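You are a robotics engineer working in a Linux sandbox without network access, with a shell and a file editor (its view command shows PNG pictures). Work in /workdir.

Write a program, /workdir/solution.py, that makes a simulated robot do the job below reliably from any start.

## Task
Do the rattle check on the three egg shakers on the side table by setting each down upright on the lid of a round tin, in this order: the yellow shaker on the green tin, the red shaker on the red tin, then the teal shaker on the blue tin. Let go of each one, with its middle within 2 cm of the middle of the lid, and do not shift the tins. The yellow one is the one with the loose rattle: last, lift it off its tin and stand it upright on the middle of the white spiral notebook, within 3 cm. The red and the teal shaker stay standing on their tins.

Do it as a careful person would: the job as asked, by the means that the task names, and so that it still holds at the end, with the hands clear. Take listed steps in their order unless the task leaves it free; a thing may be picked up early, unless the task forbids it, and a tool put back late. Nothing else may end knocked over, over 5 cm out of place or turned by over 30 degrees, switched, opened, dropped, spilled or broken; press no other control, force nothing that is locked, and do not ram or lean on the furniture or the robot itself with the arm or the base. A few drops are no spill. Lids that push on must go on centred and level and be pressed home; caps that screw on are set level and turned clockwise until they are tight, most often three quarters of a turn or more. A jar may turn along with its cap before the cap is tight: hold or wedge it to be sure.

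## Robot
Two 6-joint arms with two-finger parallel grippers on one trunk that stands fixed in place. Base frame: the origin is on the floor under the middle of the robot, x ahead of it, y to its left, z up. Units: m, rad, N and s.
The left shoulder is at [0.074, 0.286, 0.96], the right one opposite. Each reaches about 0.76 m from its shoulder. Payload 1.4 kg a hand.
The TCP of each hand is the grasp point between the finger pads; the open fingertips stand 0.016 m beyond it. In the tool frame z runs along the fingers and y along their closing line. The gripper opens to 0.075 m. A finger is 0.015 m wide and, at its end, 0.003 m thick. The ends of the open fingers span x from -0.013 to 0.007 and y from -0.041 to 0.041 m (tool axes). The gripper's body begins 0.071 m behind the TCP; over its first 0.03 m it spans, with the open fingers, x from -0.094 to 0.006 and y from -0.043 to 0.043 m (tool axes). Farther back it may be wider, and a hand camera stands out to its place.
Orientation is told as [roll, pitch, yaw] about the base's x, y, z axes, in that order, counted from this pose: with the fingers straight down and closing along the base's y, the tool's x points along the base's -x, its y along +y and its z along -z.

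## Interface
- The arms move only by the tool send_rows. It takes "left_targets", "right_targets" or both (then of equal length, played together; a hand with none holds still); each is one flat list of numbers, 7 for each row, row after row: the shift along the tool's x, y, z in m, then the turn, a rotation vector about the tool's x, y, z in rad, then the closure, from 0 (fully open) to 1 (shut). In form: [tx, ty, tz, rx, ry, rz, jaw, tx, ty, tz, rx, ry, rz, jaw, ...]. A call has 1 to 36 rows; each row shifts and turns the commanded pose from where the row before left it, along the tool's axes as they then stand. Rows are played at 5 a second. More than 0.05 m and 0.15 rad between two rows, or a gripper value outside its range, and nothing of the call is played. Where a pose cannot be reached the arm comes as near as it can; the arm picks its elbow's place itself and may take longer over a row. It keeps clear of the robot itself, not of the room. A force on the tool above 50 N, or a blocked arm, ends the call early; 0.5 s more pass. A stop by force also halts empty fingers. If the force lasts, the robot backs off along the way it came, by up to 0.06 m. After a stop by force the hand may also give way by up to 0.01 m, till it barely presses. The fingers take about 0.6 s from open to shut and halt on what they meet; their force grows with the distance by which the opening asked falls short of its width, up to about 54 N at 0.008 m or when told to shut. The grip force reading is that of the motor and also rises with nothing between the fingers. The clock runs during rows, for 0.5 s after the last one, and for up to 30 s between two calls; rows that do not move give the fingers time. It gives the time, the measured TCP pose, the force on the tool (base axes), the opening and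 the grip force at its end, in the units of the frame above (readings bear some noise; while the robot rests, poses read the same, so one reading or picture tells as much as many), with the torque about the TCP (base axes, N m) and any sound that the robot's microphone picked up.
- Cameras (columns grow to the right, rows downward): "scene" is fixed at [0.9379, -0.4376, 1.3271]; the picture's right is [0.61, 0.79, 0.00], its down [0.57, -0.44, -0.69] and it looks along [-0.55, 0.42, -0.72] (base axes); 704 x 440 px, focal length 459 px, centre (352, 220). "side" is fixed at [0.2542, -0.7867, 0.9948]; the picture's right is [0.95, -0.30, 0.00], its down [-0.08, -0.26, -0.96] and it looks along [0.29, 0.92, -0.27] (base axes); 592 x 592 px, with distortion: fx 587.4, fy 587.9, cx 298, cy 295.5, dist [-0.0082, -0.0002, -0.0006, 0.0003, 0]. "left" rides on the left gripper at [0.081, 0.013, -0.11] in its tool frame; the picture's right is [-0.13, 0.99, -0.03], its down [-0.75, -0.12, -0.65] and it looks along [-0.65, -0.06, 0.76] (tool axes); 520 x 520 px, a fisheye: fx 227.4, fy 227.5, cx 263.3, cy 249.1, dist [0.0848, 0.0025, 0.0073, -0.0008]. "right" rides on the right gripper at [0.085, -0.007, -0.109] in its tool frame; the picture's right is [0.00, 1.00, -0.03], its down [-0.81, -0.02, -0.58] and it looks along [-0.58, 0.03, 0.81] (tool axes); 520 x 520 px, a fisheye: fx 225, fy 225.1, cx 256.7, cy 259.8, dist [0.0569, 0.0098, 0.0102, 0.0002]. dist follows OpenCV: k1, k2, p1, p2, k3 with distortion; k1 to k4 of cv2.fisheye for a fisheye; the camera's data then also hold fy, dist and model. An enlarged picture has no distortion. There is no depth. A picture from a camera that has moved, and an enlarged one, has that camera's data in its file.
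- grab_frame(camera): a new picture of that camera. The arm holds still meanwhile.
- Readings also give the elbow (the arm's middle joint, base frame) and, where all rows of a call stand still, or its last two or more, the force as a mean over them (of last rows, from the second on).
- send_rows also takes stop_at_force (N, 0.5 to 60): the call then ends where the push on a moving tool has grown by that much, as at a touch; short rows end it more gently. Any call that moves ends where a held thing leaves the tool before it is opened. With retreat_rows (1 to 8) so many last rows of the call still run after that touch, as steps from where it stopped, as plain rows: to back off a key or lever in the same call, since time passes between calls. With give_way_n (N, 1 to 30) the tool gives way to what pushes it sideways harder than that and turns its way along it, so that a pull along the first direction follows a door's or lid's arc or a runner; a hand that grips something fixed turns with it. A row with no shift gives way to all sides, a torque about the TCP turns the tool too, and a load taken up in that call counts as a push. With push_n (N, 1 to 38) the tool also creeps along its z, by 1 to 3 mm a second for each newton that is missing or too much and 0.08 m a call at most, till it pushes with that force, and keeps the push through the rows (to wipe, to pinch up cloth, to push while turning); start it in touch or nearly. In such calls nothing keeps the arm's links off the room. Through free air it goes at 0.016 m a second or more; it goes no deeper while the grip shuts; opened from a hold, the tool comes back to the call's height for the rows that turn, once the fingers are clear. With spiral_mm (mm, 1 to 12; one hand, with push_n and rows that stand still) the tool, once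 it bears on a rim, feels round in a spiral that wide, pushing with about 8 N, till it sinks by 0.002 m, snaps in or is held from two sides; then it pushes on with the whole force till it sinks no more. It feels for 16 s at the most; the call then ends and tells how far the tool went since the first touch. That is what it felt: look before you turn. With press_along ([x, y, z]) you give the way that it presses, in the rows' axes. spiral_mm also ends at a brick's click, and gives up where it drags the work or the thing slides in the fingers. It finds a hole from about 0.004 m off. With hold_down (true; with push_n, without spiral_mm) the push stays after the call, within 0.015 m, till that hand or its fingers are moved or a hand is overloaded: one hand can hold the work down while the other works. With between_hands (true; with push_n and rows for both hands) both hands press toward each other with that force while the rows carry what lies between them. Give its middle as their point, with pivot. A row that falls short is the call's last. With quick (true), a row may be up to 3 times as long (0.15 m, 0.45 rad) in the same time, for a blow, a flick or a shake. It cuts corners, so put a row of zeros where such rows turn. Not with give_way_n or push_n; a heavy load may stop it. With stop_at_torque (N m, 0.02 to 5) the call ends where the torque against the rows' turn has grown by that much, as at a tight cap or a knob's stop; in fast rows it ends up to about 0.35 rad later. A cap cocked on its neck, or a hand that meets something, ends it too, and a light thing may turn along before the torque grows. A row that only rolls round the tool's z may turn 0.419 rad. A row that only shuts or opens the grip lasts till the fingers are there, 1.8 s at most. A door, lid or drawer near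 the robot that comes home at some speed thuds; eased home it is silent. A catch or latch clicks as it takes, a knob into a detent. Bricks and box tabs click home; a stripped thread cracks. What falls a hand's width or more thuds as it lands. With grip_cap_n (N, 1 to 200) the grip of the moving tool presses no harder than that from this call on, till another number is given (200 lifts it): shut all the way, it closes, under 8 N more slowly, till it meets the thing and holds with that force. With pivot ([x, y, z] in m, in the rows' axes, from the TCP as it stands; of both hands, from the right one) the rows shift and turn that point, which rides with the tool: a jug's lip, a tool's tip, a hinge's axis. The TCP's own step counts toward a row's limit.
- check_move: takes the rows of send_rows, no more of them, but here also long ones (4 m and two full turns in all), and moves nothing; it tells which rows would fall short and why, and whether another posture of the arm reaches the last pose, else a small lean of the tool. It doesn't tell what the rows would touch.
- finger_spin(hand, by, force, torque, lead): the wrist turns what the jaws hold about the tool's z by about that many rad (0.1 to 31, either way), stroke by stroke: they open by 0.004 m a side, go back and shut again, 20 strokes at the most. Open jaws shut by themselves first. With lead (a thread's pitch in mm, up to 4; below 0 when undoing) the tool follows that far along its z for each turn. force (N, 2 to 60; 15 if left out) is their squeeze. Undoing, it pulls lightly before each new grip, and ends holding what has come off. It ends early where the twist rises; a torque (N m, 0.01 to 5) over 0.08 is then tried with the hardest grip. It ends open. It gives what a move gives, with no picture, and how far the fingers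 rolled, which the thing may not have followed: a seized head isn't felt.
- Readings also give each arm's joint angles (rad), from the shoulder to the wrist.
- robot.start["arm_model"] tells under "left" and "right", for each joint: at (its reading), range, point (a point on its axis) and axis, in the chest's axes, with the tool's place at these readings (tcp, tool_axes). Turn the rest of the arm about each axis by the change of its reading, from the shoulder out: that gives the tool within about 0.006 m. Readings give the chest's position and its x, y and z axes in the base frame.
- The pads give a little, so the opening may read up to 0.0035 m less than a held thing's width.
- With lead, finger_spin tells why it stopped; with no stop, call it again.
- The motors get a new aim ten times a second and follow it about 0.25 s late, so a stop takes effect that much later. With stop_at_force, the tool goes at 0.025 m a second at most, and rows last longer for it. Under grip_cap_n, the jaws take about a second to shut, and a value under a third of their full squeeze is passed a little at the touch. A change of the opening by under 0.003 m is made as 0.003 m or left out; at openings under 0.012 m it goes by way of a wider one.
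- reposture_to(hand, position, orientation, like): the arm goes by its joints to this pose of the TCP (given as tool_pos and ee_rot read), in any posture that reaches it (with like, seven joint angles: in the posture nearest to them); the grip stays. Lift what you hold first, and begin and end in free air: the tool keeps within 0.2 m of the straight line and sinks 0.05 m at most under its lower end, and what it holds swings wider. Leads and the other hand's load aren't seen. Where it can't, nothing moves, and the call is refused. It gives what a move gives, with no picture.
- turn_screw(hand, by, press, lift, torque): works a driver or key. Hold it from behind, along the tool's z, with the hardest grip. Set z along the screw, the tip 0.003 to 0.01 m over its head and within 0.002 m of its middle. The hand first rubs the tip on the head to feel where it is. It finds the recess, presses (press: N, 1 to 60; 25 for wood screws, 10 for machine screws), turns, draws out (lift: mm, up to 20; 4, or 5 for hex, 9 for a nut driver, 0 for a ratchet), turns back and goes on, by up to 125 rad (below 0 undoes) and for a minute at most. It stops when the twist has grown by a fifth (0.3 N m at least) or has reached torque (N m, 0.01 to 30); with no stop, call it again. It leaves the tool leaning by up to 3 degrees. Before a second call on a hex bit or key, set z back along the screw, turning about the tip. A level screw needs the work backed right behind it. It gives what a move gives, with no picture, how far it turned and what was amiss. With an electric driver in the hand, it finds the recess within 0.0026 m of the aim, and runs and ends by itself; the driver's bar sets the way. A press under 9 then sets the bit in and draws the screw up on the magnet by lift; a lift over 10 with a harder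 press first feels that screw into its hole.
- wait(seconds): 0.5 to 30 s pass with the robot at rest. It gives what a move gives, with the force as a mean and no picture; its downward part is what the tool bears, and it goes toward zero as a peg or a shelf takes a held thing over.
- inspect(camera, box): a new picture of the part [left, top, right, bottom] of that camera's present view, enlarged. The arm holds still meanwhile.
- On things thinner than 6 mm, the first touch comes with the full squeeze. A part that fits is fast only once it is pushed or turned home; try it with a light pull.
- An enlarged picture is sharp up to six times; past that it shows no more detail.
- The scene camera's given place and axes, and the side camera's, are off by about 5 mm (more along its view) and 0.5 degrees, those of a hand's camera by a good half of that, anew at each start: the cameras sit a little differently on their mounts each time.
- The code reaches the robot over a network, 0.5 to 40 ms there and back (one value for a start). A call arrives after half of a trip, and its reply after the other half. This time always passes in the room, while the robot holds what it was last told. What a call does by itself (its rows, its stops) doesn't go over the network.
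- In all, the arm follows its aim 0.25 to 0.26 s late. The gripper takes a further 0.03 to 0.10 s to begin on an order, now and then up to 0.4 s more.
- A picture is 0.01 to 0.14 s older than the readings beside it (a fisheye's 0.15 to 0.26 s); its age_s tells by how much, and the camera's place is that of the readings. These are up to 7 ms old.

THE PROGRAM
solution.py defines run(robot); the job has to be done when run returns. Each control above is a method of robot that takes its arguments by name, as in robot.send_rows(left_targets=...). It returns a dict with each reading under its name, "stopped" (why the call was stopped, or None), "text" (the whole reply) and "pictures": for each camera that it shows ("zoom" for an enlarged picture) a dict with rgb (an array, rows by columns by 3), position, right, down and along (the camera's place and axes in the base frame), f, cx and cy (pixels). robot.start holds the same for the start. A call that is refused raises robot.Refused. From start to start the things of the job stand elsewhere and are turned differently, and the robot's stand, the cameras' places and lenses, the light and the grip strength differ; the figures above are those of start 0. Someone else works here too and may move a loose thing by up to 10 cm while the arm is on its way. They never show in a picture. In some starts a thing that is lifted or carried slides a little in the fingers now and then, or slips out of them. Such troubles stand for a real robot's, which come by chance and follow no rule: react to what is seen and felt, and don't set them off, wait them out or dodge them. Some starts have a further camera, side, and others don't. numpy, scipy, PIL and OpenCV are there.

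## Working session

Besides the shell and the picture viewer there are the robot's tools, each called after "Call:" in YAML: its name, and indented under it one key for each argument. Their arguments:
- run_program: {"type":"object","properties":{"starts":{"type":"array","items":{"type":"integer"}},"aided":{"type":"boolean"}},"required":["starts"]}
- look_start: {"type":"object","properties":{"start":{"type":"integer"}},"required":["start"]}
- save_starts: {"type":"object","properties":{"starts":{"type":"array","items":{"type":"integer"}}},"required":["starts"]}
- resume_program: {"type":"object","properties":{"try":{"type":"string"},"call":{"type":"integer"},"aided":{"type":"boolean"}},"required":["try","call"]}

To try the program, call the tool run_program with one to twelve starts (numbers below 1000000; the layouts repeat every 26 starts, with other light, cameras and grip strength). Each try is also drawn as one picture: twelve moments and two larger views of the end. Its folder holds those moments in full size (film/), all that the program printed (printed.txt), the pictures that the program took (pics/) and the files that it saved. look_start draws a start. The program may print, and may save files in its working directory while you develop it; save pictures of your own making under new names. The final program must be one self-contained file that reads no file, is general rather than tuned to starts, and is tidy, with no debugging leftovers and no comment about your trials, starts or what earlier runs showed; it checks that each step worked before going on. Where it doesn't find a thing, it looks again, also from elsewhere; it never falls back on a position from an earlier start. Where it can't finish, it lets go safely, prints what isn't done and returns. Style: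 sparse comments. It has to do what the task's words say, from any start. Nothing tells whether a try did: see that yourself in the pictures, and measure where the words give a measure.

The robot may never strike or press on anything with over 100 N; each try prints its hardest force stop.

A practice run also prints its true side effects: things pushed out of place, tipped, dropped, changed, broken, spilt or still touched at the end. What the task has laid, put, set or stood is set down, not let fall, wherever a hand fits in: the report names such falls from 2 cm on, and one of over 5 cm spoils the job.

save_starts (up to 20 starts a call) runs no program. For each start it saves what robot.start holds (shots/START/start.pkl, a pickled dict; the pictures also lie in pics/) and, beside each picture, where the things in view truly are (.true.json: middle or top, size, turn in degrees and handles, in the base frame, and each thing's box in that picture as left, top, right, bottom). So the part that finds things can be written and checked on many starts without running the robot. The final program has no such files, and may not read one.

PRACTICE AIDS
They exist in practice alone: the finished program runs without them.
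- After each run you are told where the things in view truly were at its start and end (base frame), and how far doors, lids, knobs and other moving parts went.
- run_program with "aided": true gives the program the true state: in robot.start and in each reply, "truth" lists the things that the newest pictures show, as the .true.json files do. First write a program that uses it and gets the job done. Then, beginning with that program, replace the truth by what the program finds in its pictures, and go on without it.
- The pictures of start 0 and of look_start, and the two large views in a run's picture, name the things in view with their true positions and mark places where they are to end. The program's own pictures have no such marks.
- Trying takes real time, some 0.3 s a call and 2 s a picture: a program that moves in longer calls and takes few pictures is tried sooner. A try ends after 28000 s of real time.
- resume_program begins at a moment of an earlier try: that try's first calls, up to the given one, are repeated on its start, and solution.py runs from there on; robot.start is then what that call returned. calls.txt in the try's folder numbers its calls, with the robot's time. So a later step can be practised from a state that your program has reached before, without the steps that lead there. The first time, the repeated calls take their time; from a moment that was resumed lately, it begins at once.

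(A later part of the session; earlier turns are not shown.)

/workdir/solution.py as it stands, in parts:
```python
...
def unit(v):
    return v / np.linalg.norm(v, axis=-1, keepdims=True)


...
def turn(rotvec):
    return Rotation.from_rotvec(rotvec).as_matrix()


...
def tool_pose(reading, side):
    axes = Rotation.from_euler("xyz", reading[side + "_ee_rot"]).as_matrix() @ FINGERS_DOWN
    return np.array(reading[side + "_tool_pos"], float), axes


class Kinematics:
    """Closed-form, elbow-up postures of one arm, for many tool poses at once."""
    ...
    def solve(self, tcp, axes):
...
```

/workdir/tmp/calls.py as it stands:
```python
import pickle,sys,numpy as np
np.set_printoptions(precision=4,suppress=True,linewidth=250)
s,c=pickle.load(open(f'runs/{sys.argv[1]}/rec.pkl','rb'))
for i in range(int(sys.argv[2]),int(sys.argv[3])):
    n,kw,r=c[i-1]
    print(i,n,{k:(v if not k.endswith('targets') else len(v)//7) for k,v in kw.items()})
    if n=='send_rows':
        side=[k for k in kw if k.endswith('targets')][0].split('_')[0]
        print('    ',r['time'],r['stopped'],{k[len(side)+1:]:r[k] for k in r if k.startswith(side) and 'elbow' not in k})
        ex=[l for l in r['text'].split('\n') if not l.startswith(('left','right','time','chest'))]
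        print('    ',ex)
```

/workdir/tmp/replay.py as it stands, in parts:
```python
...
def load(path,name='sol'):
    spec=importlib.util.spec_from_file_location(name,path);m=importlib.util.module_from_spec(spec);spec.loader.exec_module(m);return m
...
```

View /workdir/tmp/a.png

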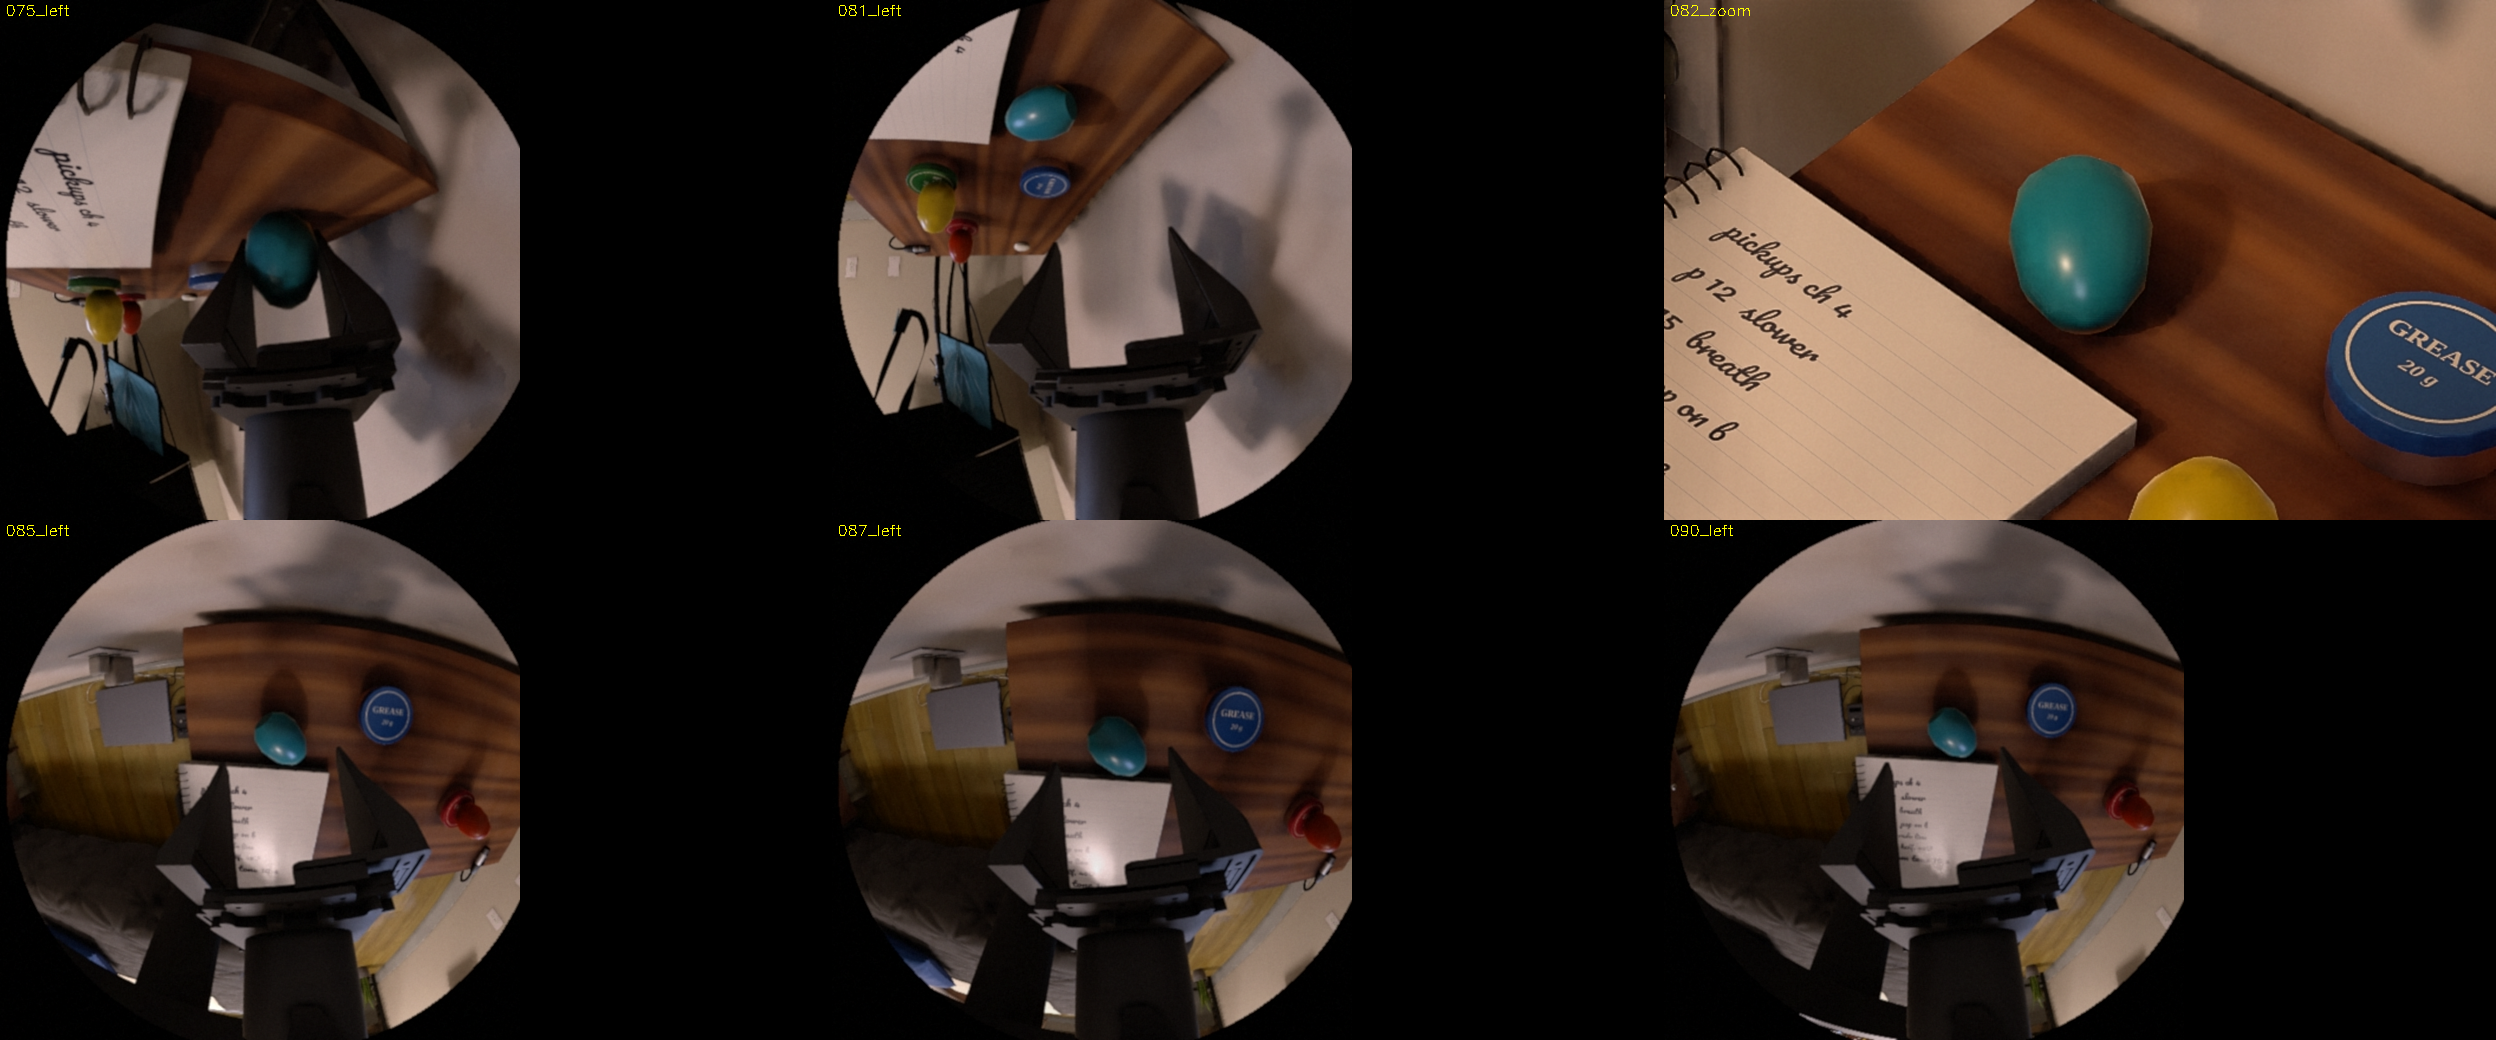

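```bash
cd /workdir && cat > tmp/press.py <<'E'
import pickle,sys,glob,numpy as np
np.set_printoptions(precision=1,suppress=True,linewidth=250)
for d in sorted(glob.glob(f'runs/{sys.argv[1]}*')):
    s,c=pickle.load(open(d+'/rec.pkl','rb'))
    last=s
    print(d)
    for i,(n,kw,r) in enumerate(c):
        if n!='send_rows': continue
        side=[k for k in kw if k.endswith('targets')][0].split('_')[0]
        if 'push_n' in kw:
            g=lambda x,k:np.array(x[side+'_'+k])
            p=g(r,'tool_pos');out=p-[0.074,0.286*(1 if side=='left' else -1),0];out[2]=0;R=np.linalg.norm(out);out/=R;B=np.array([out,np.cross([0,0,1],out),[0,0,1]])
            print('  ',i+1,side[0],'R%.2f'%R,len(kw[side+'_targets'])//7,'dpos',B@(g(r,'tool_pos')-g(last,'tool_pos'))*1000,'dq',np.delete(g(r,'joint angles')-g(last,'joint angles'),2)*1000,'F0',B@g(last,'wrist_force'),'F',B@g(r,'wrist_force'),[l for l in r['text'].split('\n') if not l.startswith(('left','right','time','chest'))])
        last={**last,**r}
E
python3 tmp/press.py 012 | cut -c1-330
```

```text
runs/012_start11
   16 l R0.56 9 dpos [  1.3   0.1 -16.1] dq [  0.  48. -23. -28.   0.   0.] F0 [ 2.1 -1.3 -0.5] F [-6.5 -1.1  3.9] []
   17 l R0.57 4 dpos [ 2.2 -0.3 -0.4] dq [ 0.  5. -7. -7.  0.  0.] F0 [-6.5 -1.1  3.9] F [-6.3 -0.4  4.9] []
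   40 r R0.64 8 dpos [  4.    1.1 -12.3] dq [  1.  64. -80.   3.   0.   0.] F0 [-8.2 -0.7  2.8] F [-15.3  -0.2   7.7] []
   41 r R0.64 4 dpos [ 3.8 -0.2  0.5] dq [  0.  18. -31.   0.   0.   0.] F0 [-15.3  -0.2   7.7] F [-8.2  0.7  4.6] []
   65 l R0.61 7 dpos [  1.7  -0.1 -12.3] dq [  0.  51. -50.  -2.   0.  -1.] F0 [-8.9  0.7  1.9] F [-6.5  1.4  2.8] []
   66 l R0.62 4 dpos [ 2.8 -0.1 -0.1] dq [  0.  12. -23.   2.   0.   0.] F0 [-6.5  1.4  2.8] F [-7.3 -0.4  3.8] []
   94 r R0.47 7 dpos [ 2.8  0.3 -9.5] dq [  0.  34. -20. -21.   1.   0.] F0 [-3.   0.7 -0.2] F [-5.4  0.6  5.2] []
   95 r R0.48 4 dpos [0.6 0.  0. ] dq [ 2.  0. -1.  0.  0.  0.] F0 [-5.4  0.6  5.2] F [-6.   1.7  5.4] []
runs/012_start12
   21 r R0.55 7 dpos [  2.7   0.4 -11.8] dq [  0.  40. -32. -11.   0.   2.] F0 [-6.1 -0.5  1.1] F [-6.8  0.2  2.9] []
   22 r R0.55 4 dpos [2.9 0.4 0.2] dq [  0.   5.  -5. -14.   0.   0.] F0 [-6.8  0.2  2.9] F [-6.2 -1.   4.6] []
   44 r R0.67 6 dpos [ 6.3  0.1 -6.3] dq [   2.   73. -112.   12.    2.    0.] F0 [-8.1  0.9  2.6] F [-1.4  0.3  1.5] []
   45 r R0.68 4 dpos [ 5.1 -0.   0.9] dq [ -2.  35. -62.   5.   0.   0.] F0 [-1.4  0.3  1.5] F [-0.4 -0.5  2.5] []
   68 l R0.62 8 dpos [  2.7  -0.2 -13.5] dq [  0.  55. -59.  -3.   0.   1.] F0 [-10.    0.8   2.4] F [ 4.7  0.9 -0.4] []
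   69 l R0.63 4 dpos [ 3.5 -0.5 -0.7] dq [  0.  16. -23.  -7.   0.   0.] F0 [ 4.7  0.9 -0.4] F [-5.8  0.5  4. ] []
   70 l R0.63 4 dpos [ 4.7 -0.1  0. ] dq [  0.  12. -19. -13.   0.   0.] F0 [-5.8  0.5  4. ] F [-8.7  0.1  5. ] []
   100 r R0.56 9 dpos [  4.3  -1.  -15.8] dq [ -2.  52. -37. -28.   2.   0.] F0 [-2.9  1.3  2.4] F [-6.9  0.4  3.3] []
   101 r R0.57 4 dpos [ 4.2  0.3 -0.2] dq [  0.   9.  -9. -14.   0.   0.] F0 [-6.9  0.4  3.3] F [-6.7 -0.2  3.9] []
   126 r R0.49 7 dpos [ 4.8 -0.  -7.8] dq [  0.  30. -17. -29.   0.   0.] F0 [-4.6  0.6  3. ] F [-3.8  0.1  4.2] []
   127 r R0.49 4 dpos [ 2.  -0.3 -0.1] dq [ 0.  3. -4. -6.  0.  0.] F0 [-3.8  0.1  4.2] F [-3.8 -0.5  5.1] []
runs/012_start21
   18 l R0.58 8 dpos [  4.5   0.  -12.7] dq [  0.  45. -34. -25.   2.   0.] F0 [-7.5 -0.6  3.2] F [-7.9 -0.   4.6] []
   19 l R0.58 4 dpos [ 3.9  0.2 -0.3] dq [ -2.   9.  -9. -14.  -2.   0.] F0 [-7.9 -0.   4.6] F [-13.3  -0.4   6.5] []
   42 r R0.61 7 dpos [  2.7   0.4 -12.4] dq [  0.  53. -52.  -5.   0.   0.] F0 [-7.7  0.8  2.6] F [-7.3  0.1  3.4] []
   43 r R0.61 4 dpos [ 3.4  0.  -0.7] dq [  0.  14. -27.   0.   0.   0.] F0 [-7.3  0.1  3.4] F [-8.8 -0.8  4.6] []
   63 l R0.62 7 dpos [  1.8   0.1 -12.6] dq [  0.  47. -49.   0.   2.   0.] F0 [-8.4  1.   1.7] F [-7.8  0.4  2.7] []
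   64 l R0.62 4 dpos [2.9 0.4 0.1] dq [ -1.  11. -16.  -3.   0.   0.] F0 [-7.8  0.4  2.7] F [-7.   0.4  5.3] []
   92 r R0.48 7 dpos [-0.1  0.4 -9. ] dq [  2.  28. -12. -12.   2.   0.] F0 [-3.  -0.2  1.8] F [-5.7 -1.1  5.5] []
   93 r R0.48 4 dpos [ 2.8 -0.2 -0.3] dq [ 0.  6. -7. -7. -2.  0.] F0 [-5.7 -1.1  5.5] F [-5.2  0.1  6.1] []
runs/012_start22
   24 r R0.59 8 dpos [  4.   -1.2 -12.8] dq [ -2.  56. -59.  -5.   0.   0.] F0 [-5.7 -0.4  1.8] F [-6.3 -0.5  4.6] []
   25 r R0.59 4 dpos [ 1.6 -0.2 -0.2] dq [-2.  6. -7.  0.  0. -1.] F0 [-6.3 -0.5  4.6] F [-6.8 -0.2  5. ] []
   45 r R0.56 6 dpos [ 6.8  0.6 -6.1] dq [  0.  35. -40. -16.   0.   0.] F0 [-3.   0.2  2.8] F [-4.8 -0.8  4.6] []
   46 r R0.57 4 dpos [ 2.5 -0.4  0.2] dq [  0.   7. -11.  -2.   0.   0.] F0 [-4.8 -0.8  4.6] F [-3.8  0.1  5.2] []
   71 l R0.67 7 dpos [ 4.3  0.  -9.6] dq [   0.   87. -135.   33.    0.    0.] F0 [-9.8  0.1  4.2] F [-0.7  0.1  2.1] []
   72 l R0.67 4 dpos [ 4.7 -0.1  1.1] dq [  0.  52. -98.  28.   0.  -2.] F0 [-0.7  0.1  2.1] F [-5.5  0.6  5.2] []
   97 r R0.47 5 dpos [ 2.9  0.  -4.4] dq [  0.  22. -17. -18.   0.   0.] F0 [-0.9 -0.3  1.4] F [-2.3 -0.4  3.9] []
   98 r R0.48 4 dpos [5.5 0.2 0.4] dq [  0.  13. -11. -21.   2.   0.] F0 [-2.3 -0.4  3.9] F [-2.1 -0.3  5.2] []
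runs/012_start23
   17 r R0.60 8 dpos [  2.7   0.4 -13.4] dq [  2.  52. -51.  -7.   0.   0.] F0 [-7.6 -0.7  2.8] F [-8.8 -0.8  4.2] []
   18 r R0.61 4 dpos [2.8 0.2 0.1] dq [  0.   9. -16.  -4.   0.   0.] F0 [-8.8 -0.8  4.2] F [-5.1 -0.7  3.8] []
   40 r R0.67 7 dpos [  5.8   1.4 -10.1] dq [   2.   85. -121.   18.    2.    0.] F0 [-8.7 -0.4  3. ] F [-12.7  -1.7   6.7] []
   41 r R0.67 4 dpos [ 4.  -0.1  0.8] dq [  0.  26. -49.   3.   1.   0.] F0 [-12.7  -1.7   6.7] F [-7.1 -0.9  5.4] []
   64 l R0.67 9 dpos [  5.6  -0.4 -16.4] dq [   0.  106. -138.    9.   -8.   -5.] F0 [-3.  -0.1  1.9] F [-8.6 -0.3  4.3] []
   65 l R0.68 4 dpos [ 3.1 -0.2 -0.3] dq [  0.  28. -49.   2.   0.   0.] F0 [-8.6 -0.3  4.3] F [-4.4  0.7  5.1] []
   91 r R0.45 7 dpos [  2.1  -0.4 -11.7] dq [ -2.  42. -23. -23.   0.   0.] F0 [-1.5  0.2  2.5] F [-5.7  0.1  6.8] []
   92 r R0.45 4 dpos [6.1 0.1 0. ] dq [  0.  10. -16. -14.   0.   2.] F0 [-5.7  0.1  6.8] F [-0.  -0.9  3.2] []
runs/012_start24
   17 r R0.53 8 dpos [  7.1   0.4 -13.6] dq [  0.  58. -59. -14.   0.   0.] F0 [-5.3 -0.4  2.8] F [-3.9 -0.4  3.3] []
   18 r R0.54 4 dpos [ 3.5 -0.  -0.1] dq [  0.   9. -14.  -6.   0.   0.] F0 [-3.9 -0.4  3.3] F [-3.  -0.6  5.3] []
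   40 r R0.61 8 dpos [  7.3   0.9 -12.7] dq [   2.   83. -113.    7.    0.    0.] F0 [-8.3 -0.8  3.4] F [-7.8 -0.5  4.3] []
   41 r R0.62 4 dpos [ 4.3  0.2 -0.1] dq [  0.  21. -39.   1.   0.   0.] F0 [-7.8 -0.5  4.3] F [-7.5  0.1  5. ] []
   87 l R0.60 8 dpos [  7.   -0.8 -12.2] dq [   0.   82. -110.    6.    7.    0.] F0 [-6.9  0.3  4.4] F [-6.9  1.3  6.8] []
   88 l R0.60 4 dpos [ 3.4  0.  -0.2] dq [  0.  14. -28.   0.   2.   0.] F0 [-6.9  1.3  6.8] F [-6.7  0.7  7.4] []
   116 r R0.37 8 dpos [ 1.  -0.2 -4.7] dq [ -2.  56. -94.  57.  -3.  -1.] F0 [-2.5  1.5  2.3] F [-4.4  2.8  8.2] []
   117 r R0.37 6 dpos [1.3 0.1 1.2] dq [  0.  19. -39.  33. -11.   1.] F0 [-4.3  2.8  8.2] F [ 0.3 -0.6  5.4] []
   125 r R0.35 7 dpos [-0.1  0.3 -7.6] dq [  0.  54. -82.  35.   0.  -2.] F0 [-0.6  0.1  1.1] F [-1.5  0.8  3. ] []
   126 r R0.35 5 dpos [ 0.   0.4 -0.8] dq [  0.  31. -56.  38.  -6.   0.] F0 [-1.5  0.8  3. ] F [-8.1  3.2 10.5] []
   127 r R0.35 4 dpos [0.6 0.  0.3] dq [  0.  30. -61.  38.  -1.   0.] F0 [-8.1  3.2 10.5] F [-5.8  1.4  8.1] []
   152 r R0.62 8 dpos [  7.    0.5 -13.4] dq [   2.   89. -124.    7.    2.    2.] F0 [-14.4  -1.4   6. ] F [-8.5 -1.1  5.2] []
   153 r R0.63 4 dpos [ 5.   0.6 -0.2] dq [  0.  26. -47.   6.   0.   0.] F0 [-8.5 -1.1  5.2] F [-0.5 -0.3  1.4] []
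   183 r R0.40 7 dpos [  6.7  -0.1 -11.2] dq [  0.  51. -46. -21.   0.   0.] F0 [-1.4  0.1 -3.2] F [-2.6  1.9  1.7] []
   184 r R0.41 4 dpos [ 7.   0.1 -0.3] dq [  0.  14. -17. -18.   0.   0.] F0 [-2.6  1.9  1.7] F [-1.8  1.3  4.7] []
runs/012_start25
   18 r R0.58 7 dpos [  2.9   0.6 -11.2] dq [  2.  44. -42.  -9.   0.   0.] F0 [-8.9 -0.2  3. ] F [-7.5  0.1  4.3] []
   19 r R0.58 4 dpos [ 3.9 -0.1  0. ] dq [  0.  14. -23.  -4.   0.   0.] F0 [-7.5  0.1  4.3] F [-5.3 -0.5  3. ] []
   44 l R0.64 7 dpos [  2.1  -0.5 -12.4] dq [  0.  57. -64.   0.   0.   2.] F0 [ 1.6 -0.6  0.4] F [-7.1  0.1  3.6] []
   45 l R0.64 4 dpos [ 3.  -0.1 -0.4] dq [  0.  18. -28.   0.   2.   0.] F0 [-7.1  0.1  3.6] F [-12.7   0.1   6.6] []
```

```bash
cd /workdir && grep -h "   down " runs/01[0-2]*/notes.txt | tr '\n' ' ' | sed 's/   down//g'; echo; grep -h -B3 "press gap" runs/012_start12/notes.txt | grep -v held | cut -c1-200 | head -40; grep -B8 -A6 SETBACK runs/012_start12/notes.txt | cut -c1-220
```

```text
 [-1.4  2.9  0.4]  [-6.1  2.3  1.1]  [1.6 1.5 1.6]  [ 0.5 -3.  -1. ]  [-6.  -0.9  0.4]  [2.3 2.7 0.5]  [-13.1   3.4  -0.7]  [-11.6  -8.    0.7]  [-4.7 -3.6 -1.3]  [-5.7  4.5  0.7]  [-2.1  0.2  0.8]  [-4.1  1.8  0.8]  [-1.9 -1.9 -1.3]  [-1.5 -3.   0.8]  [-8.6 -2.6  0.2]  [ 3.5 -0.8  1. ]  [-9.  -5.  -0.7]  [-6.4 -2.2  0.4]  [ 2.   2.6 -0.3]  [-0.4  1.4  0.8]  [-4.9 -7.1 -0.2]  [-8.6 -3.3  0.8]  [-9.4 -0.6  1.2]  [-2.8  2.3 -1.4]  [-3.8 -1.  -9.3]  [15.2  2.8 -3.3]  [-7.5 -5.   0.5]  [-9.7 -9.7 -0.6]  [-5.2 -2.9  0.2]  [-1.5  1.9  0.9] 
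  [20 t22.2] look ts,gt z61 off [ 6. -2.  7.] dh0.6 sc 1.050 1.077 | egg [0.549, 0.0, 0.688] tilt 0 up 35.0 est-true [ 5.4 -4.1 -0.4] esttilt 0
   lower lack [ -2.8   1.8 -10.9] deg [-0.  -0.   0.1]
   press gap 10.9 sunk 11.5
   press gap -0.6 sunk -0.2
--
  [43 t50.2] look ys?,rt?,bt? z67 off [ 1. -3.  4.] dh-1.7 sc 1.052 1.079 | egg [0.67, 0.007, 0.687] tilt 5 up 34.0 est-true [ 6.3 -3.1 -3.5] esttilt 5
   lower lack [ 0.8  2.3 -8.3] deg [ 0.5 -0.8  0.3]
   press gap 8.3 sunk 6.0
   press gap 2.3 sunk -0.9
--
  [67 t82.6] look rs?,rt?,bt? z64 off [ 2.  3. -1.] dh-0.0 sc 1.046 1.075 | egg [0.664, 0.092, 0.691] tilt 0 up 38.0 est-true [ 1.2 -4.3 -1.6] esttilt 0
   lower lack [ -3.4  -1.1 -13.5] deg [0.2 0.  0.2]
   press gap 13.5 sunk 13.2
   press gap 0.2 sunk 0.7
   press gap -0.5 sunk 0.0
--
  [99 t124.0] look gt z63 off [2. 0. 7.] dh0.3 sc 1.045 1.078 | egg [0.557, 0.008, 0.693] tilt 3 up 40.0 est-true [ 1.1 -5.5 -1.1] esttilt 0
   lower lack [ -1.4  -3.8 -15.5] deg [-0.3  0.3 -0.3]
   press gap 15.5 sunk 16.0
   press gap -0.5 sunk 0.2
--
   book right 0.58 [0.3982 0.0833]
  [125 t155.6] all bt?,rs,rt?,ts,gt,nn z50 off [ 1. -1.  6.] dh-0.7 sc 1.049 1.081 | egg [0.391, 0.085, 0.674] tilt 2 up 21.0 est-true [ 0.6 -4.3  0.3] esttilt 1
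   lower lack [ 0.2  2.5 -9.5] deg [-0.3  0.9  0.1]
   press gap 9.5 sunk 7.9
   press gap 1.7 sunk 0.1
   held 0.5 0.66 [-8.1 -0.1 -1.7] 0.0463
  [90 t115.3] look rs,ts,gt z39 off [ 1. -2.  7.] dh0.2 sc 1.045 1.079 | egg [0.385, 0.087, 0.667] tilt 3 up 14.0 est-true [-0.  -4.7  0.7] esttilt 1
   book scene 0.91 [0.3942 0.0822]
  [92 t115.3] all rs,ts,rt?,gt,nn z39 off [ 1. -1.  7.] dh0.3 sc 1.046 1.079 | egg [0.385, 0.087, 0.667] tilt 3 up 14.0 est-true [ 0.2 -4.4  0.7] esttilt 1
   lower lack [ 5.9  0.7 -2.1] deg [ 0.6 -0.4  0.8]
   held 0.52 0.68 [-7.7 -0.5 -2.1] 0.0463
  [94 t117.4] look rs,ts,gt z39 off [-0. -1.  6.] dh0.3 sc 1.046 1.079 | egg [0.384, 0.086, 0.667] tilt 3 up 14.0 est-true [ 0.8 -4.8  1.1] esttilt 1
   lower lack [ 6.1  2.4 -2.4] deg [ 1.  -0.7  0.8]
SETBACK the hand was stopped
   route 1.8 [array([0.382, 0.078, 0.062]), array([ 0.552, -0.003,  0.065]), array([ 0.552, -0.003,  0.065])]
   held 0.68 0.56 [-6.9 -0.7 -1.6] 0.0463
  [97 t122.2] look gt? z81 off [2. 0. 7.] dh0.3 sc 1.045 1.078 | egg [0.56, 0.014, 0.711] tilt 4 up 58.0 est-true [ 3.  -5.  -1.3] esttilt 2
   lower lack [ -6.7 -10.7 -33.1] deg [-1.   1.2 -1. ]
   held 0.56 0.51 [-5.4 -0.9 -2.5] 0.0463
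  [99 t124.0] look gt z63 off [2. 0. 7.] dh0.3 sc 1.045 1.078 | egg [0.557, 0.008, 0.693] tilt 3 up 40.0 est-true [ 1.1 -5.5 -1.1] esttilt 0
```

```bash
cd /workdir && sed -n '/DONE (.teal/,/SETBACK/p' runs/012_start12/notes.txt | cut -c1-220; python3 tmp/calls.py 012_start12 87 97 | cut -c1-600
```

```text
DONE ('teal shaker', 'blue tin')
PLAN yellow shaker notebook None [0. 0. 1.] right cost 0.0 tilt 32 place tilt 32 [-2.9  0.  -0.1]
  park left [0.2999 0.3001 0.9599]
   route 0.2 [array([0.66 , 0.09 , 0.122]), array([0.3  , 0.3  , 0.337]), array([0.3  , 0.3  , 0.337])]
   route 0.2 [array([ 0.369, -0.129,  0.28 ]), array([ 0.556, -0.001,  0.141]), array([ 0.556, -0.001,  0.141])]
  [78 t100.4] look rs?,ts,ys,gt?,rt?,bt z133 off [ 2. -1.  7.] dh0.0 sc 1.046 1.078 | egg [0.555, 0.004, 0.677] tilt 0 up 24.0
   take lack [38.3 -5.3 72.4] deg [-0.2  0.4 -0.1]
  [80 t102.3] look bt?,ts,ys,rt?,gt? z101 off [1. 1. 7.] dh0.0 sc 1.046 1.078 | egg [0.555, 0.004, 0.677] tilt 0 up 24.0
   take lack [26.9 -4.5 41.3] deg [-0.1  0.4 -0.4]
  [82 t104.2] look ys,gt? z73 off [1. 0. 7.] dh-0.1 sc 1.046 1.078 | egg [0.555, 0.004, 0.677] tilt 0 up 24.0
   take lack [14.7  2.3 15.8] deg [0.  0.3 0.2]
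  [84 t105.8] look ys,gt? z64 off [2. 1. 8.] dh-0.0 sc 1.046 1.079 | egg [0.555, 0.004, 0.677] tilt 0 up 24.0
   take lack [11.2  1.7  8.4] deg [-0.5  0.8  0. ]
  [86 t107.4] look ys,gt z51 off [ 3. -0.  8.] dh0.1 sc 1.046 1.079 | egg [0.555, 0.004, 0.677] tilt 0 up 24.0
   take lack [ 0.4  1.6 -0.8] deg [-0.4  0.7  0. ]
   held 0.56 0.53 [-5.5 -0.3 -4.1] 0.0463
  [88 t111.2] look gt z47 off [ 3. -1.  7.] dh0.1 sc 1.046 1.079 | egg [0.556, 0.003, 0.677] tilt 0 up 24.0 est-true [ 0.7 -5.6 -0.9] esttilt 0
   route 1.9 [array([ 0.554, -0.004,  0.075]), array([0.389, 0.083, 0.075]), array([0.389, 0.083, 0.054])]
   held 0.5 0.66 [-8.1 -0.1 -1.7] 0.0463
  [90 t115.3] look rs,ts,gt z39 off [ 1. -2.  7.] dh0.2 sc 1.045 1.079 | egg [0.385, 0.087, 0.667] tilt 3 up 14.0 est-true [-0.  -4.7  0.7] esttilt 1
   book scene 0.91 [0.3942 0.0822]
  [92 t115.3] all rs,ts,rt?,gt,nn z39 off [ 1. -1.  7.] dh0.3 sc 1.046 1.079 | egg [0.385, 0.087, 0.667] tilt 3 up 14.0 est-true [ 0.2 -4.4  0.7] esttilt 1
   lower lack [ 5.9  0.7 -2.1] deg [ 0.6 -0.4  0.8]
   held 0.52 0.68 [-7.7 -0.5 -2.1] 0.0463
  [94 t117.4] look rs,ts,gt z39 off [-0. -1.  6.] dh0.3 sc 1.046 1.079 | egg [0.384, 0.086, 0.667] tilt 3 up 14.0 est-true [ 0.8 -4.8  1.1] esttilt 1
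   lower lack [ 6.1  2.4 -2.4] deg [ 1.  -0.7  0.8]
SETBACK the hand was stopped
87 send_rows {'right_targets': 4, 'grip_cap_n': 18}
     111.2 None {'tool_pos': [0.5519, -0.0027, 0.6629], 'ee_rot': [0.054, -0.522, 0.471], 'wrist_force': [-2.1, -0.5, 1.4], 'mean force': [-1.92, -1.15, 1.29], 'ft_torque': [0.01, -0.01, 0.03], 'gripper_width': 0.0463, 'gripper_force': 14.8, 'joint angles': [0.532, 1.33, 0.0, 1.023, 0.265, 1.548, 0.054], "joints allow a turn about the tool's z of": [1.92, -2.094]}
     []
88 grab_frame {'camera': 'right'}
89 send_rows {'right_targets': 16}
     115.3 None {'tool_pos': [0.3805, 0.0798, 0.6556], 'ee_rot': [0.056, -0.517, 0.815], 'wrist_force': [-2.3, -3.1, 2.4], 'ft_torque': [-0.06, 0.04, 0.0], 'gripper_width': 0.0463, 'gripper_force': 15.5, 'joint angles': [0.855, 1.098, 0.0, 1.592, -0.066, 1.534, 0.033], "joints allow a turn about the tool's z of": [2.094, -2.094]}
     []
90 grab_frame {'camera': 'right'}
91 inspect {'camera': 'scene', 'box': [277, 134, 542, 420]}
92 grab_frame {'camera': 'right'}
93 send_rows {'right_targets': 3}
     117.4 None {'tool_pos': [0.3812, 0.0784, 0.6562], 'ee_rot': [0.056, -0.51, 0.813], 'wrist_force': [-0.5, -1.1, -1.4], 'ft_torque': [-0.01, -0.01, -0.03], 'gripper_width': 0.0463, 'gripper_force': 14.8, 'joint angles': [0.852, 1.098, 0.0, 1.587, -0.054, 1.532, 0.033], "joints allow a turn about the tool's z of": [2.094, -2.094]}
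     []
94 grab_frame {'camera': 'right'}
95 send_rows {'right_targets': 3}
     118.8 None {'tool_pos': [0.3822, 0.0782, 0.6619], 'ee_rot': [0.056, -0.5, 0.813], 'wrist_force': [-0.7, 0.4, -3.1], 'ft_torque': [0.02, -0.03, -0.03], 'gripper_width': 0.0463, 'gripper_force': 14.5, 'joint angles': [0.85, 1.087, 0.0, 1.574, -0.019, 1.532, 0.031], "joints allow a turn about the tool's z of": [2.094, -2.094]}
     []
96 send_rows {'right_targets': 14}
     122.2 None {'tool_pos': [0.557, 0.0079, 0.6978], 'ee_rot': [0.059, -0.548, 0.319], 'wrist_force': [-6.4, -3.9, 2.5], 'mean force': [-8.86, -4.73, 2.35], 'ft_torque': [0.02, -0.03, 0.02], 'gripper_width': 0.0463, 'gripper_force': 14.5, 'joint angles': [0.559, 1.262, 0.0, 1.021, 0.311, 1.635, 0.202], "joints allow a turn about the tool's z of": [1.745, -2.269]}
     []
```

```bash
cd /workdir && cat > tmp/lag2.py <<'E'
import pickle,sys,glob,numpy as np
sys.path.insert(0,'tmp')
from replay import load
S=load('solution.py')
np.set_printoptions(precision=0,suppress=True,linewidth=250)
for d in sys.argv[1:]:
    s,c=pickle.load(open('runs/'+d+'/rec.pkl','rb'))
    aim={k:S.tool_pose(s,k) for k in S.SIDES};o={k:'' for k in S.SIDES}
    for i,(n,kw,r) in enumerate(c):
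        if n!='send_rows': continue
        side=[k for k in kw if k.endswith('targets')][0].split('_')[0]
        p,R=aim[side];p0=p
        for row in np.reshape(kw[side+'_targets'],(-1,7)): p=p+R@row[:3];R=R@S.turn(row[3:6])
        rd=S.tool_pose(r,side)
        out=S.unit((rd[0]-[0.074,0.286*(1 if side=='left' else -1),0])*[1,1,0])
        tag='^' if p[2]-p0[2]>0.02 else ''
        if 'push_n' in kw:
            p=rd[0]+np.clip(p-rd[0],[-.004,-.004,-.005],[.004,.004,-.005]);tag='P'
        if r['stopped']: p,R=rd;tag='S'
        aim[side]=p,R
        l=(rd[0]-p)*1000
        o[side]+=f"{tag}({l@out:.0f},{l[2]:.0f}) "+('\n    ' if tag=='^' else '')
    print(d);[print(' ',k,'\n   ',o[k]) for k in o]
E
python3 tmp/lag2.py 012_start12 012_start24 012_start22 012_start23
```

```text
012_start12
  left 
    (-2,2) (-1,4) (-1,3) (-0,5) (-0,4) (-0,4) ^(-3,2) 
    (-0,4) P(2,5) P(4,5) P(5,5) (4,3) ^(-8,-24) 
    ^(-4,-16) 
    
  right 
    (2,4) (-2,3) (-1,2) (2,4) (5,6) (4,5) (4,4) (3,3) ^(-1,3) 
    (0,2) P(3,5) P(4,5) (4,1) ^(-4,-19) 
    (-3,-10) (-3,-5) (0,-4) (-1,-5) (-2,-4) (2,-3) ^(-0,-3) 
    (-1,-4) P(4,5) P(5,5) (-6,-13) ^(-9,-27) 
    ^(-5,-17) 
    (-8,-9) (-8,-11) (-5,-9) (-1,-6) (-1,-6) (-2,-10) (-8,-14) (-12,-23) (-15,-27) ^(-7,-12) 
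    (-6,-9) P(-2,5) P(2,5) (0,1) ^(-7,-20) 
    ^(-9,-21) 
    (-5,-5) (-4,-5) (-3,-1) (-6,-5) (-6,-7) (-4,-8) (-6,-5) P(-1,5) P(1,5) (1,4) ^(-6,-14) 
    ^(-7,-17) 
    
012_start24
  left 
    ^(2,-2) 
    (3,2) (2,3) (2,3) (4,4) (4,3) (3,-0) ^(-0,-3) 
    (0,-3) (3,-2) P(5,5) P(6,5) (8,7) ^(-8,-19) 
    ^(-7,-16) 
    ^(-4,-16) 
    
  right 
    (4,6) (1,3) (-0,2) (1,2) (-1,3) (2,2) ^(-1,2) 
    (-2,3) P(4,5) P(5,5) (5,6) ^(-6,-18) 
    (-8,-15) (-5,-4) (-6,-5) (-6,-6) (-6,-5) (-3,-5) ^(-5,-6) 
    (-5,-6) P(3,5) P(4,5) (5,6) ^(-11,-22) 
    (-5,-7) (-6,-6) (-6,-8) (-7,-9) (-5,-7) (-3,-7) S(0,0) (0,0) ^(-1,-9) 
    ^(-3,-6) 
    (-1,1) (-1,2) (0,1) (-0,3) (1,2) (0,1) (0,0) (-0,1) P(1,5) P(2,5) ^(-5,-15) 
    (7,-4) (3,-6) P(3,5) P(3,5) P(4,5) (0,6) ^(-2,-15) 
    (2,-9) (-2,-9) (-2,-8) (-1,-9) (-1,-8) (-0,-9) ^(-2,-7) 
    P(5,5) P(5,5) (4,5) ^(-8,-20) 
    (-11,-18) (-4,-4) (-4,-5) (-6,-6) (-5,-7) (-4,-7) (-6,-10) (-11,-16) (-14,-19) (-13,-19) P(-3,5) P(4,5) (4,5) ^(-2,-7) 
    ^(-3,-7) 
    
012_start22
  left 
    (-0,4) (2,5) (1,4) (-0,3) (0,4) (1,3) (1,4) ^(-1,3) 
    (0,3) P(4,5) P(5,5) (1,-2) ^(-7,-21) 
    ^(-6,-20) 
    
  right 
    (-2,3) (3,5) (4,5) (-1,2) (-0,2) (1,3) (1,3) ^(-0,3) 
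    (-0,3) (-0,3) (0,3) P(4,5) P(5,5) (5,5) ^(-2,-16) 
    (-5,-16) (-3,-5) (-1,-3) (1,-3) (-1,-4) (3,-2) ^(-2,-5) 
    P(4,5) P(4,5) (2,-0) ^(-5,-18) 
    ^(-5,-16) 
    (-6,-7) (-4,-6) (-4,-6) (-5,-7) (-4,-6) (-3,-6) (-3,-7) (-3,-10) P(-0,5) P(4,5) (2,2) ^(-4,-12) 
    ^(-6,-14) 
    
012_start23
  left 
    (-1,3) (-0,3) (-0,4) (-0,5) (-1,4) (1,5) ^(1,5) 
    (-0,4) P(4,5) P(5,5) (3,2) ^(-8,-26) 
    ^(-3,-17) 
    
  right 
    (-2,3) (-2,4) (-2,3) (-1,4) (-2,4) (-1,4) ^(-3,1) 
    (-0,3) P(2,5) P(4,5) (1,0) ^(-5,-20) 
    (-0,-1) (-4,-5) (-2,-5) (-2,-5) (-4,-6) (-1,-4) ^(-3,-6) 
    (-3,-4) P(3,5) P(4,5) (1,1) ^(-8,-23) 
    ^(-7,-17) 
    (-6,-9) (-5,-8) (-5,-7) (-7,-8) (-7,-10) (-5,-11) (-6,-10) (-5,-11) P(-3,5) P(3,5) (2,4) ^(-5,-10) 
    ^(-8,-14) 
    
```

```bash
cd /workdir && cat > tmp/kp.py <<'E'
import pickle,sys,glob,numpy as np
sys.path.insert(0,'tmp')
from replay import load
S=load('solution.py')
np.set_printoptions(precision=3,suppress=True,linewidth=250)
for d in sorted(glob.glob('runs/009*'))[:8]:
    s,c=pickle.load(open(d+'/rec.pkl','rb'))
    K={k:S.Kinematics(s,k) for k in S.SIDES}
    aim={k:S.tool_pose(s,k) for k in S.SIDES};D={k:[] for k in S.SIDES}
    for i,(n,kw,r) in enumerate(c):
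        if n!='send_rows': continue
        side=[k for k in kw if k.endswith('targets')][0].split('_')[0]
        p,R=aim[side]
        for row in np.reshape(kw[side+'_targets'],(-1,7)): p=p+R@row[:3];R=R@S.turn(row[3:6])
        rd=S.tool_pose(r,side)
        if r['stopped'] or 'push_n' in kw: break
        aim[side]=p,R
        a=K[side].solve(p[None],R[None]);b=K[side].solve(rd[0][None],rd[1][None])
        if b['spare_reach'][0]<0.015: continue
        D[side].append((b['joints'][0]-a['joints'][0],b['jacobian'][0]@np.r_[r[side+'_wrist_force'],r[side+'_ft_torque']]*K[side].sign))
    for k in D:
        if len(D[k])<15: continue
        e,t=np.array(D[k]).transpose(1,0,2)
        print(d,k,len(e),'kp',np.array([np.polyfit(e[:,j],t[:,j],1)[0] for j in range(6)]).round(0),'r',np.array([np.corrcoef(e[:,j],t[:,j])[0,1] for j in range(6)]).round(2),'lo',(np.percentile(e,5,axis=0)*1000).round(0),'hi',(np.percentile(e,95,axis=0)*1000).round(0))
E
python3 tmp/kp.py
```

```text
runs/009_start10 right 50 kp [37. 15. 49.  1. -1.  6.] r [ 0.31  0.25  0.5   0.01 -0.04  0.65] lo [ -6. -22. -11.  -7. -10.  -7.] hi [ 4. 17. 17. 15.  7.  8.]
runs/009_start11 left 17 kp [77. -8. 87. 58.  2.  4.] r [ 0.76 -0.18  0.47  0.48  0.09  0.36] lo [ -3. -16.  -4. -11.  -5.  -2.] hi [ 5. 18. 15. 12.  6.  9.]
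runs/009_start12 right 30 kp [ 49.   3.  77. -25.  -8.   9.] r [ 0.63  0.06  0.79 -0.19 -0.38  0.53] lo [ -5. -21. -13. -14.  -6.  -3.] hi [ 6. 21. 21.  8.  7.  7.]
runs/009_start13 right 40 kp [66. 32. 38. 22. -5. 11.] r [ 0.67  0.53  0.46  0.3  -0.26  0.75] lo [ -7. -21.  -6.  -9. -10.  -8.] hi [ 6. 15. 25. 15. 11.  6.]
runs/009_start14 left 38 kp [61. 34. 67. 24. -0.  7.] r [ 0.52  0.65  0.56  0.35 -0.01  0.59] lo [ -4. -18.  -6. -11.  -8.  -9.] hi [ 4. 15. 12. 11.  6.  7.]
runs/009_start14 right 19 kp [50. -8. 98. 53.  3.  6.] r [ 0.56 -0.16  0.66  0.4   0.2   0.77] lo [ -3. -19. -10. -10.  -8.  -7.] hi [ 6. 20. 15. 10.  7. 10.]
runs/009_start15 right 30 kp [58. 19. 45. 24. -7.  6.] r [ 0.33  0.4   0.39  0.29 -0.21  0.51] lo [ -4. -22.  -9. -11.  -6.  -8.] hi [ 2. 17. 17. 18.  2.  5.]
runs/009_start16 right 35 kp [29. 31. 88. 18. -3.  6.] r [ 0.21  0.58  0.66  0.32 -0.11  0.48] lo [ -4. -17.  -3. -11.  -7.  -6.] hi [ 3. 17. 11. 11.  4.  4.]
runs/009_start17 left 28 kp [42. 16. 90.  5. -3.  7.] r [ 0.41  0.31  0.74  0.09 -0.11  0.61] lo [ -8. -20.  -6. -11.  -5. -10.] hi [ 5. 15. 14. 18.  9.  6.]
runs/009_start17 right 19 kp [47. 17. 61.  8. -1.  9.] r [ 0.19  0.5   0.68  0.08 -0.01  0.49] lo [ -4. -21. -13.  -9.  -6.  -6.] hi [ 1. 18. 19. 15.  6. 10.]
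```

```bash
cd /workdir && python3 tmp/calls.py 012_start24 112 130 | cut -c1-520 | grep -v "^     \[\]"; ls runs/012_start24/film; grep -n "" runs/012_start24/calls.txt | sed -n '112,122p' | cut -c1-150
```

```text
112 send_rows {'right_targets': 26}
     173.2 None {'tool_pos': [0.4361, -0.199, 0.5956], 'ee_rot': [0.018, 0.749, -1.138], 'wrist_force': [-5.3, 0.8, 3.0], 'ft_torque': [-0.06, -0.05, 0.06], 'gripper_width': 0.0409, 'gripper_force': 15.7, 'joint angles': [-0.073, 1.686, 0.0, 0.887, 0.976, 0.923, 0.934], "joints allow a turn about the tool's z of": [1.047, -3.142]}
113 grab_frame {'camera': 'right'}
114 send_rows {'right_targets': 3}
     174.7 None {'tool_pos': [0.4318, -0.1975, 0.5859], 'ee_rot': [0.0, 0.768, -1.157], 'wrist_force': [-2.8, 0.9, 2.3], 'ft_torque': [-0.06, -0.01, 0.03], 'gripper_width': 0.0409, 'gripper_force': 15.9, 'joint angles': [-0.075, 1.733, 0.0, 0.843, 0.99, 0.911, 0.935], "joints allow a turn about the tool's z of": [1.047, -3.142]}
115 grab_frame {'camera': 'right'}
116 send_rows {'right_targets': 8, 'push_n': 1.5, 'press_along': [-0.707936309397225, 0.0034793111535027558, 0.7062677086140453]}
     177.1 None {'tool_pos': [0.4328, -0.1975, 0.5812], 'ee_rot': [-0.021, 0.778, -1.175], 'wrist_force': [-4.9, 1.7, 8.2], 'mean force': [-8.18, 1.67, 7.72], 'ft_torque': [-0.42, -0.26, -0.13], 'gripper_width': 0.0409, 'gripper_force': 15.7, 'joint angles': [-0.077, 1.789, 0.0, 0.749, 1.047, 0.908, 0.934], "joints allow a turn about the tool's z of": [1.047, -3.142]}
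117 send_rows {'right_targets': 6, 'push_n': 1.5, 'press_along': [-0.707936309397225, 0.0034793111535027558, 0.7062677086140453]}
     178.8 None {'tool_pos': [0.434, -0.1971, 0.5824], 'ee_rot': [-0.031, 0.793, -1.187], 'wrist_force': [0.4, -0.5, 5.4], 'mean force': [-3.39, -0.19, 7.22], 'ft_torque': [-0.5, -0.37, -0.25], 'gripper_width': 0.0409, 'gripper_force': 15.3, 'joint angles': [-0.077, 1.808, 0.0, 0.71, 1.08, 0.897, 0.935], "joints allow a turn about the tool's z of": [1.047, -3.142]}
118 grab_frame {'camera': 'right'}
119 send_rows {'right_targets': 8}
     181.4 None {'tool_pos': [0.4082, -0.1999, 0.588], 'ee_rot': [0.112, 0.737, -0.827], 'wrist_force': [4.0, -1.8, -5.2], 'mean force': [6.27, -1.28, -6.32], 'ft_torque': [0.0, 0.07, -0.06], 'gripper_width': 0.0409, 'gripper_force': 16.0, 'joint angles': [-0.042, 1.737, 0.0, 0.813, 1.082, 0.988, 0.679], "joints allow a turn about the tool's z of": [1.396, -2.793]}
120 grab_frame {'camera': 'right'}
121 send_rows {'right_targets': 2}
     182.5 None {'tool_pos': [0.4258, -0.1995, 0.5963], 'ee_rot': [0.15, 0.707, -0.797], 'wrist_force': [-5.3, 0.4, 3.5], 'ft_torque': [0.03, -0.05, -0.02], 'gripper_width': 0.0409, 'gripper_force': 14.9, 'joint angles': [-0.038, 1.738, 0.0, 0.742, 1.11, 0.988, 0.679], "joints allow a turn about the tool's z of": [1.396, -2.793]}
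122 grab_frame {'camera': 'right'}
123 send_rows {'right_targets': 3}
     183.9 None {'tool_pos': [0.4138, -0.1991, 0.5841], 'ee_rot': [0.113, 0.733, -0.821], 'wrist_force': [-0.6, 0.0, 1.1], 'ft_torque': [0.01, -0.01, -0.03], 'gripper_width': 0.0409, 'gripper_force': 16.2, 'joint angles': [-0.038, 1.791, 0.0, 0.707, 1.133, 0.99, 0.677], "joints allow a turn about the tool's z of": [1.396, -2.793]}
124 grab_frame {'camera': 'right'}
125 send_rows {'right_targets': 7, 'push_n': 1.5, 'press_along': [-0.6745873334829796, -0.07766532799577718, 0.7340981040240003]}
     186.1 None {'tool_pos': [0.4136, -0.1988, 0.5765], 'ee_rot': [0.11, 0.738, -0.822], 'wrist_force': [-1.7, 0.4, 3.0], 'mean force': [-5.95, 0.57, 5.68], 'ft_torque': [-0.04, 0.02, -0.03], 'gripper_width': 0.0409, 'gripper_force': 15.9, 'joint angles': [-0.038, 1.845, 0.0, 0.625, 1.168, 0.99, 0.675], "joints allow a turn about the tool's z of": [1.396, -2.793]}
126 send_rows {'right_targets': 5, 'push_n': 1.5, 'press_along': [-0.6745873334829796, -0.07766532799577718, 0.7340981040240003]}
     187.6 None {'tool_pos': [0.4135, -0.1984, 0.5757], 'ee_rot': [0.101, 0.751, -0.829], 'wrist_force': [-8.7, 1.1, 10.5], 'mean force': [-6.14, 0.29, 7.29], 'ft_torque': [-0.12, 0.01, 0.03], 'gripper_width': 0.0409, 'gripper_force': 15.8, 'joint angles': [-0.038, 1.876, 0.0, 0.569, 1.206, 0.984, 0.675], "joints allow a turn about the tool's z of": [1.396, -0.349]}
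127 send_rows {'right_targets': 4, 'push_n': 1.5, 'press_along': [-0.6745873334829796, -0.07766532799577718, 0.7340981040240003]}
     188.9 None {'tool_pos': [0.4141, -0.1982, 0.576], 'ee_rot': [0.093, 0.758, -0.836], 'wrist_force': [-6.0, -0.1, 8.1], 'mean force': [-6.3, -0.18, 8.55], 'ft_torque': [-0.31, -0.36, -0.26], 'gripper_width': 0.0409, 'gripper_force': 16.3, 'joint angles': [-0.038, 1.906, 0.0, 0.508, 1.244, 0.983, 0.675], "joints allow a turn about the tool's z of": [1.396, -0.175]}
128 grab_frame {'camera': 'right'}
129 send_rows {'right_targets': 4, 'grip_cap_n': 18}
     191.2 None {'tool_pos': [0.4109, -0.1986, 0.5773], 'ee_rot': [0.078, 0.768, -0.848], 'wrist_force': [4.6, -1.3, -1.7], 'mean force': [4.92, -1.42, -1.86], 'ft_torque': [-0.38, -0.5, -0.17], 'gripper_width': 0.0748, 'gripper_force': 0.1, 'joint angles': [-0.04, 1.897, 0.0, 0.529, 1.246, 0.983, 0.675], "joints allow a turn about the tool's z of": [1.396, -1.047]}
00_0s.png
01_16s.png
02_30s.png
03_51s.png
04_70s.png
05_87s.png
06_115s.png
07_141s.png
08_173s.png
09_206s.png
10_234s.png
11_263s.png
112:112 173.2 s send_rows
113:113 173.3 s grab_frame
114:114 174.7 s send_rows
115:115 174.7 s grab_frame
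116:116 177.1 s send_rows
117:117 178.8 s send_rows
118:118 178.8 s grab_frame
119:119 181.4 s send_rows
120:120 181.4 s grab_frame
121:121 182.5 s send_rows
122:122 182.6 s grab_frame
```

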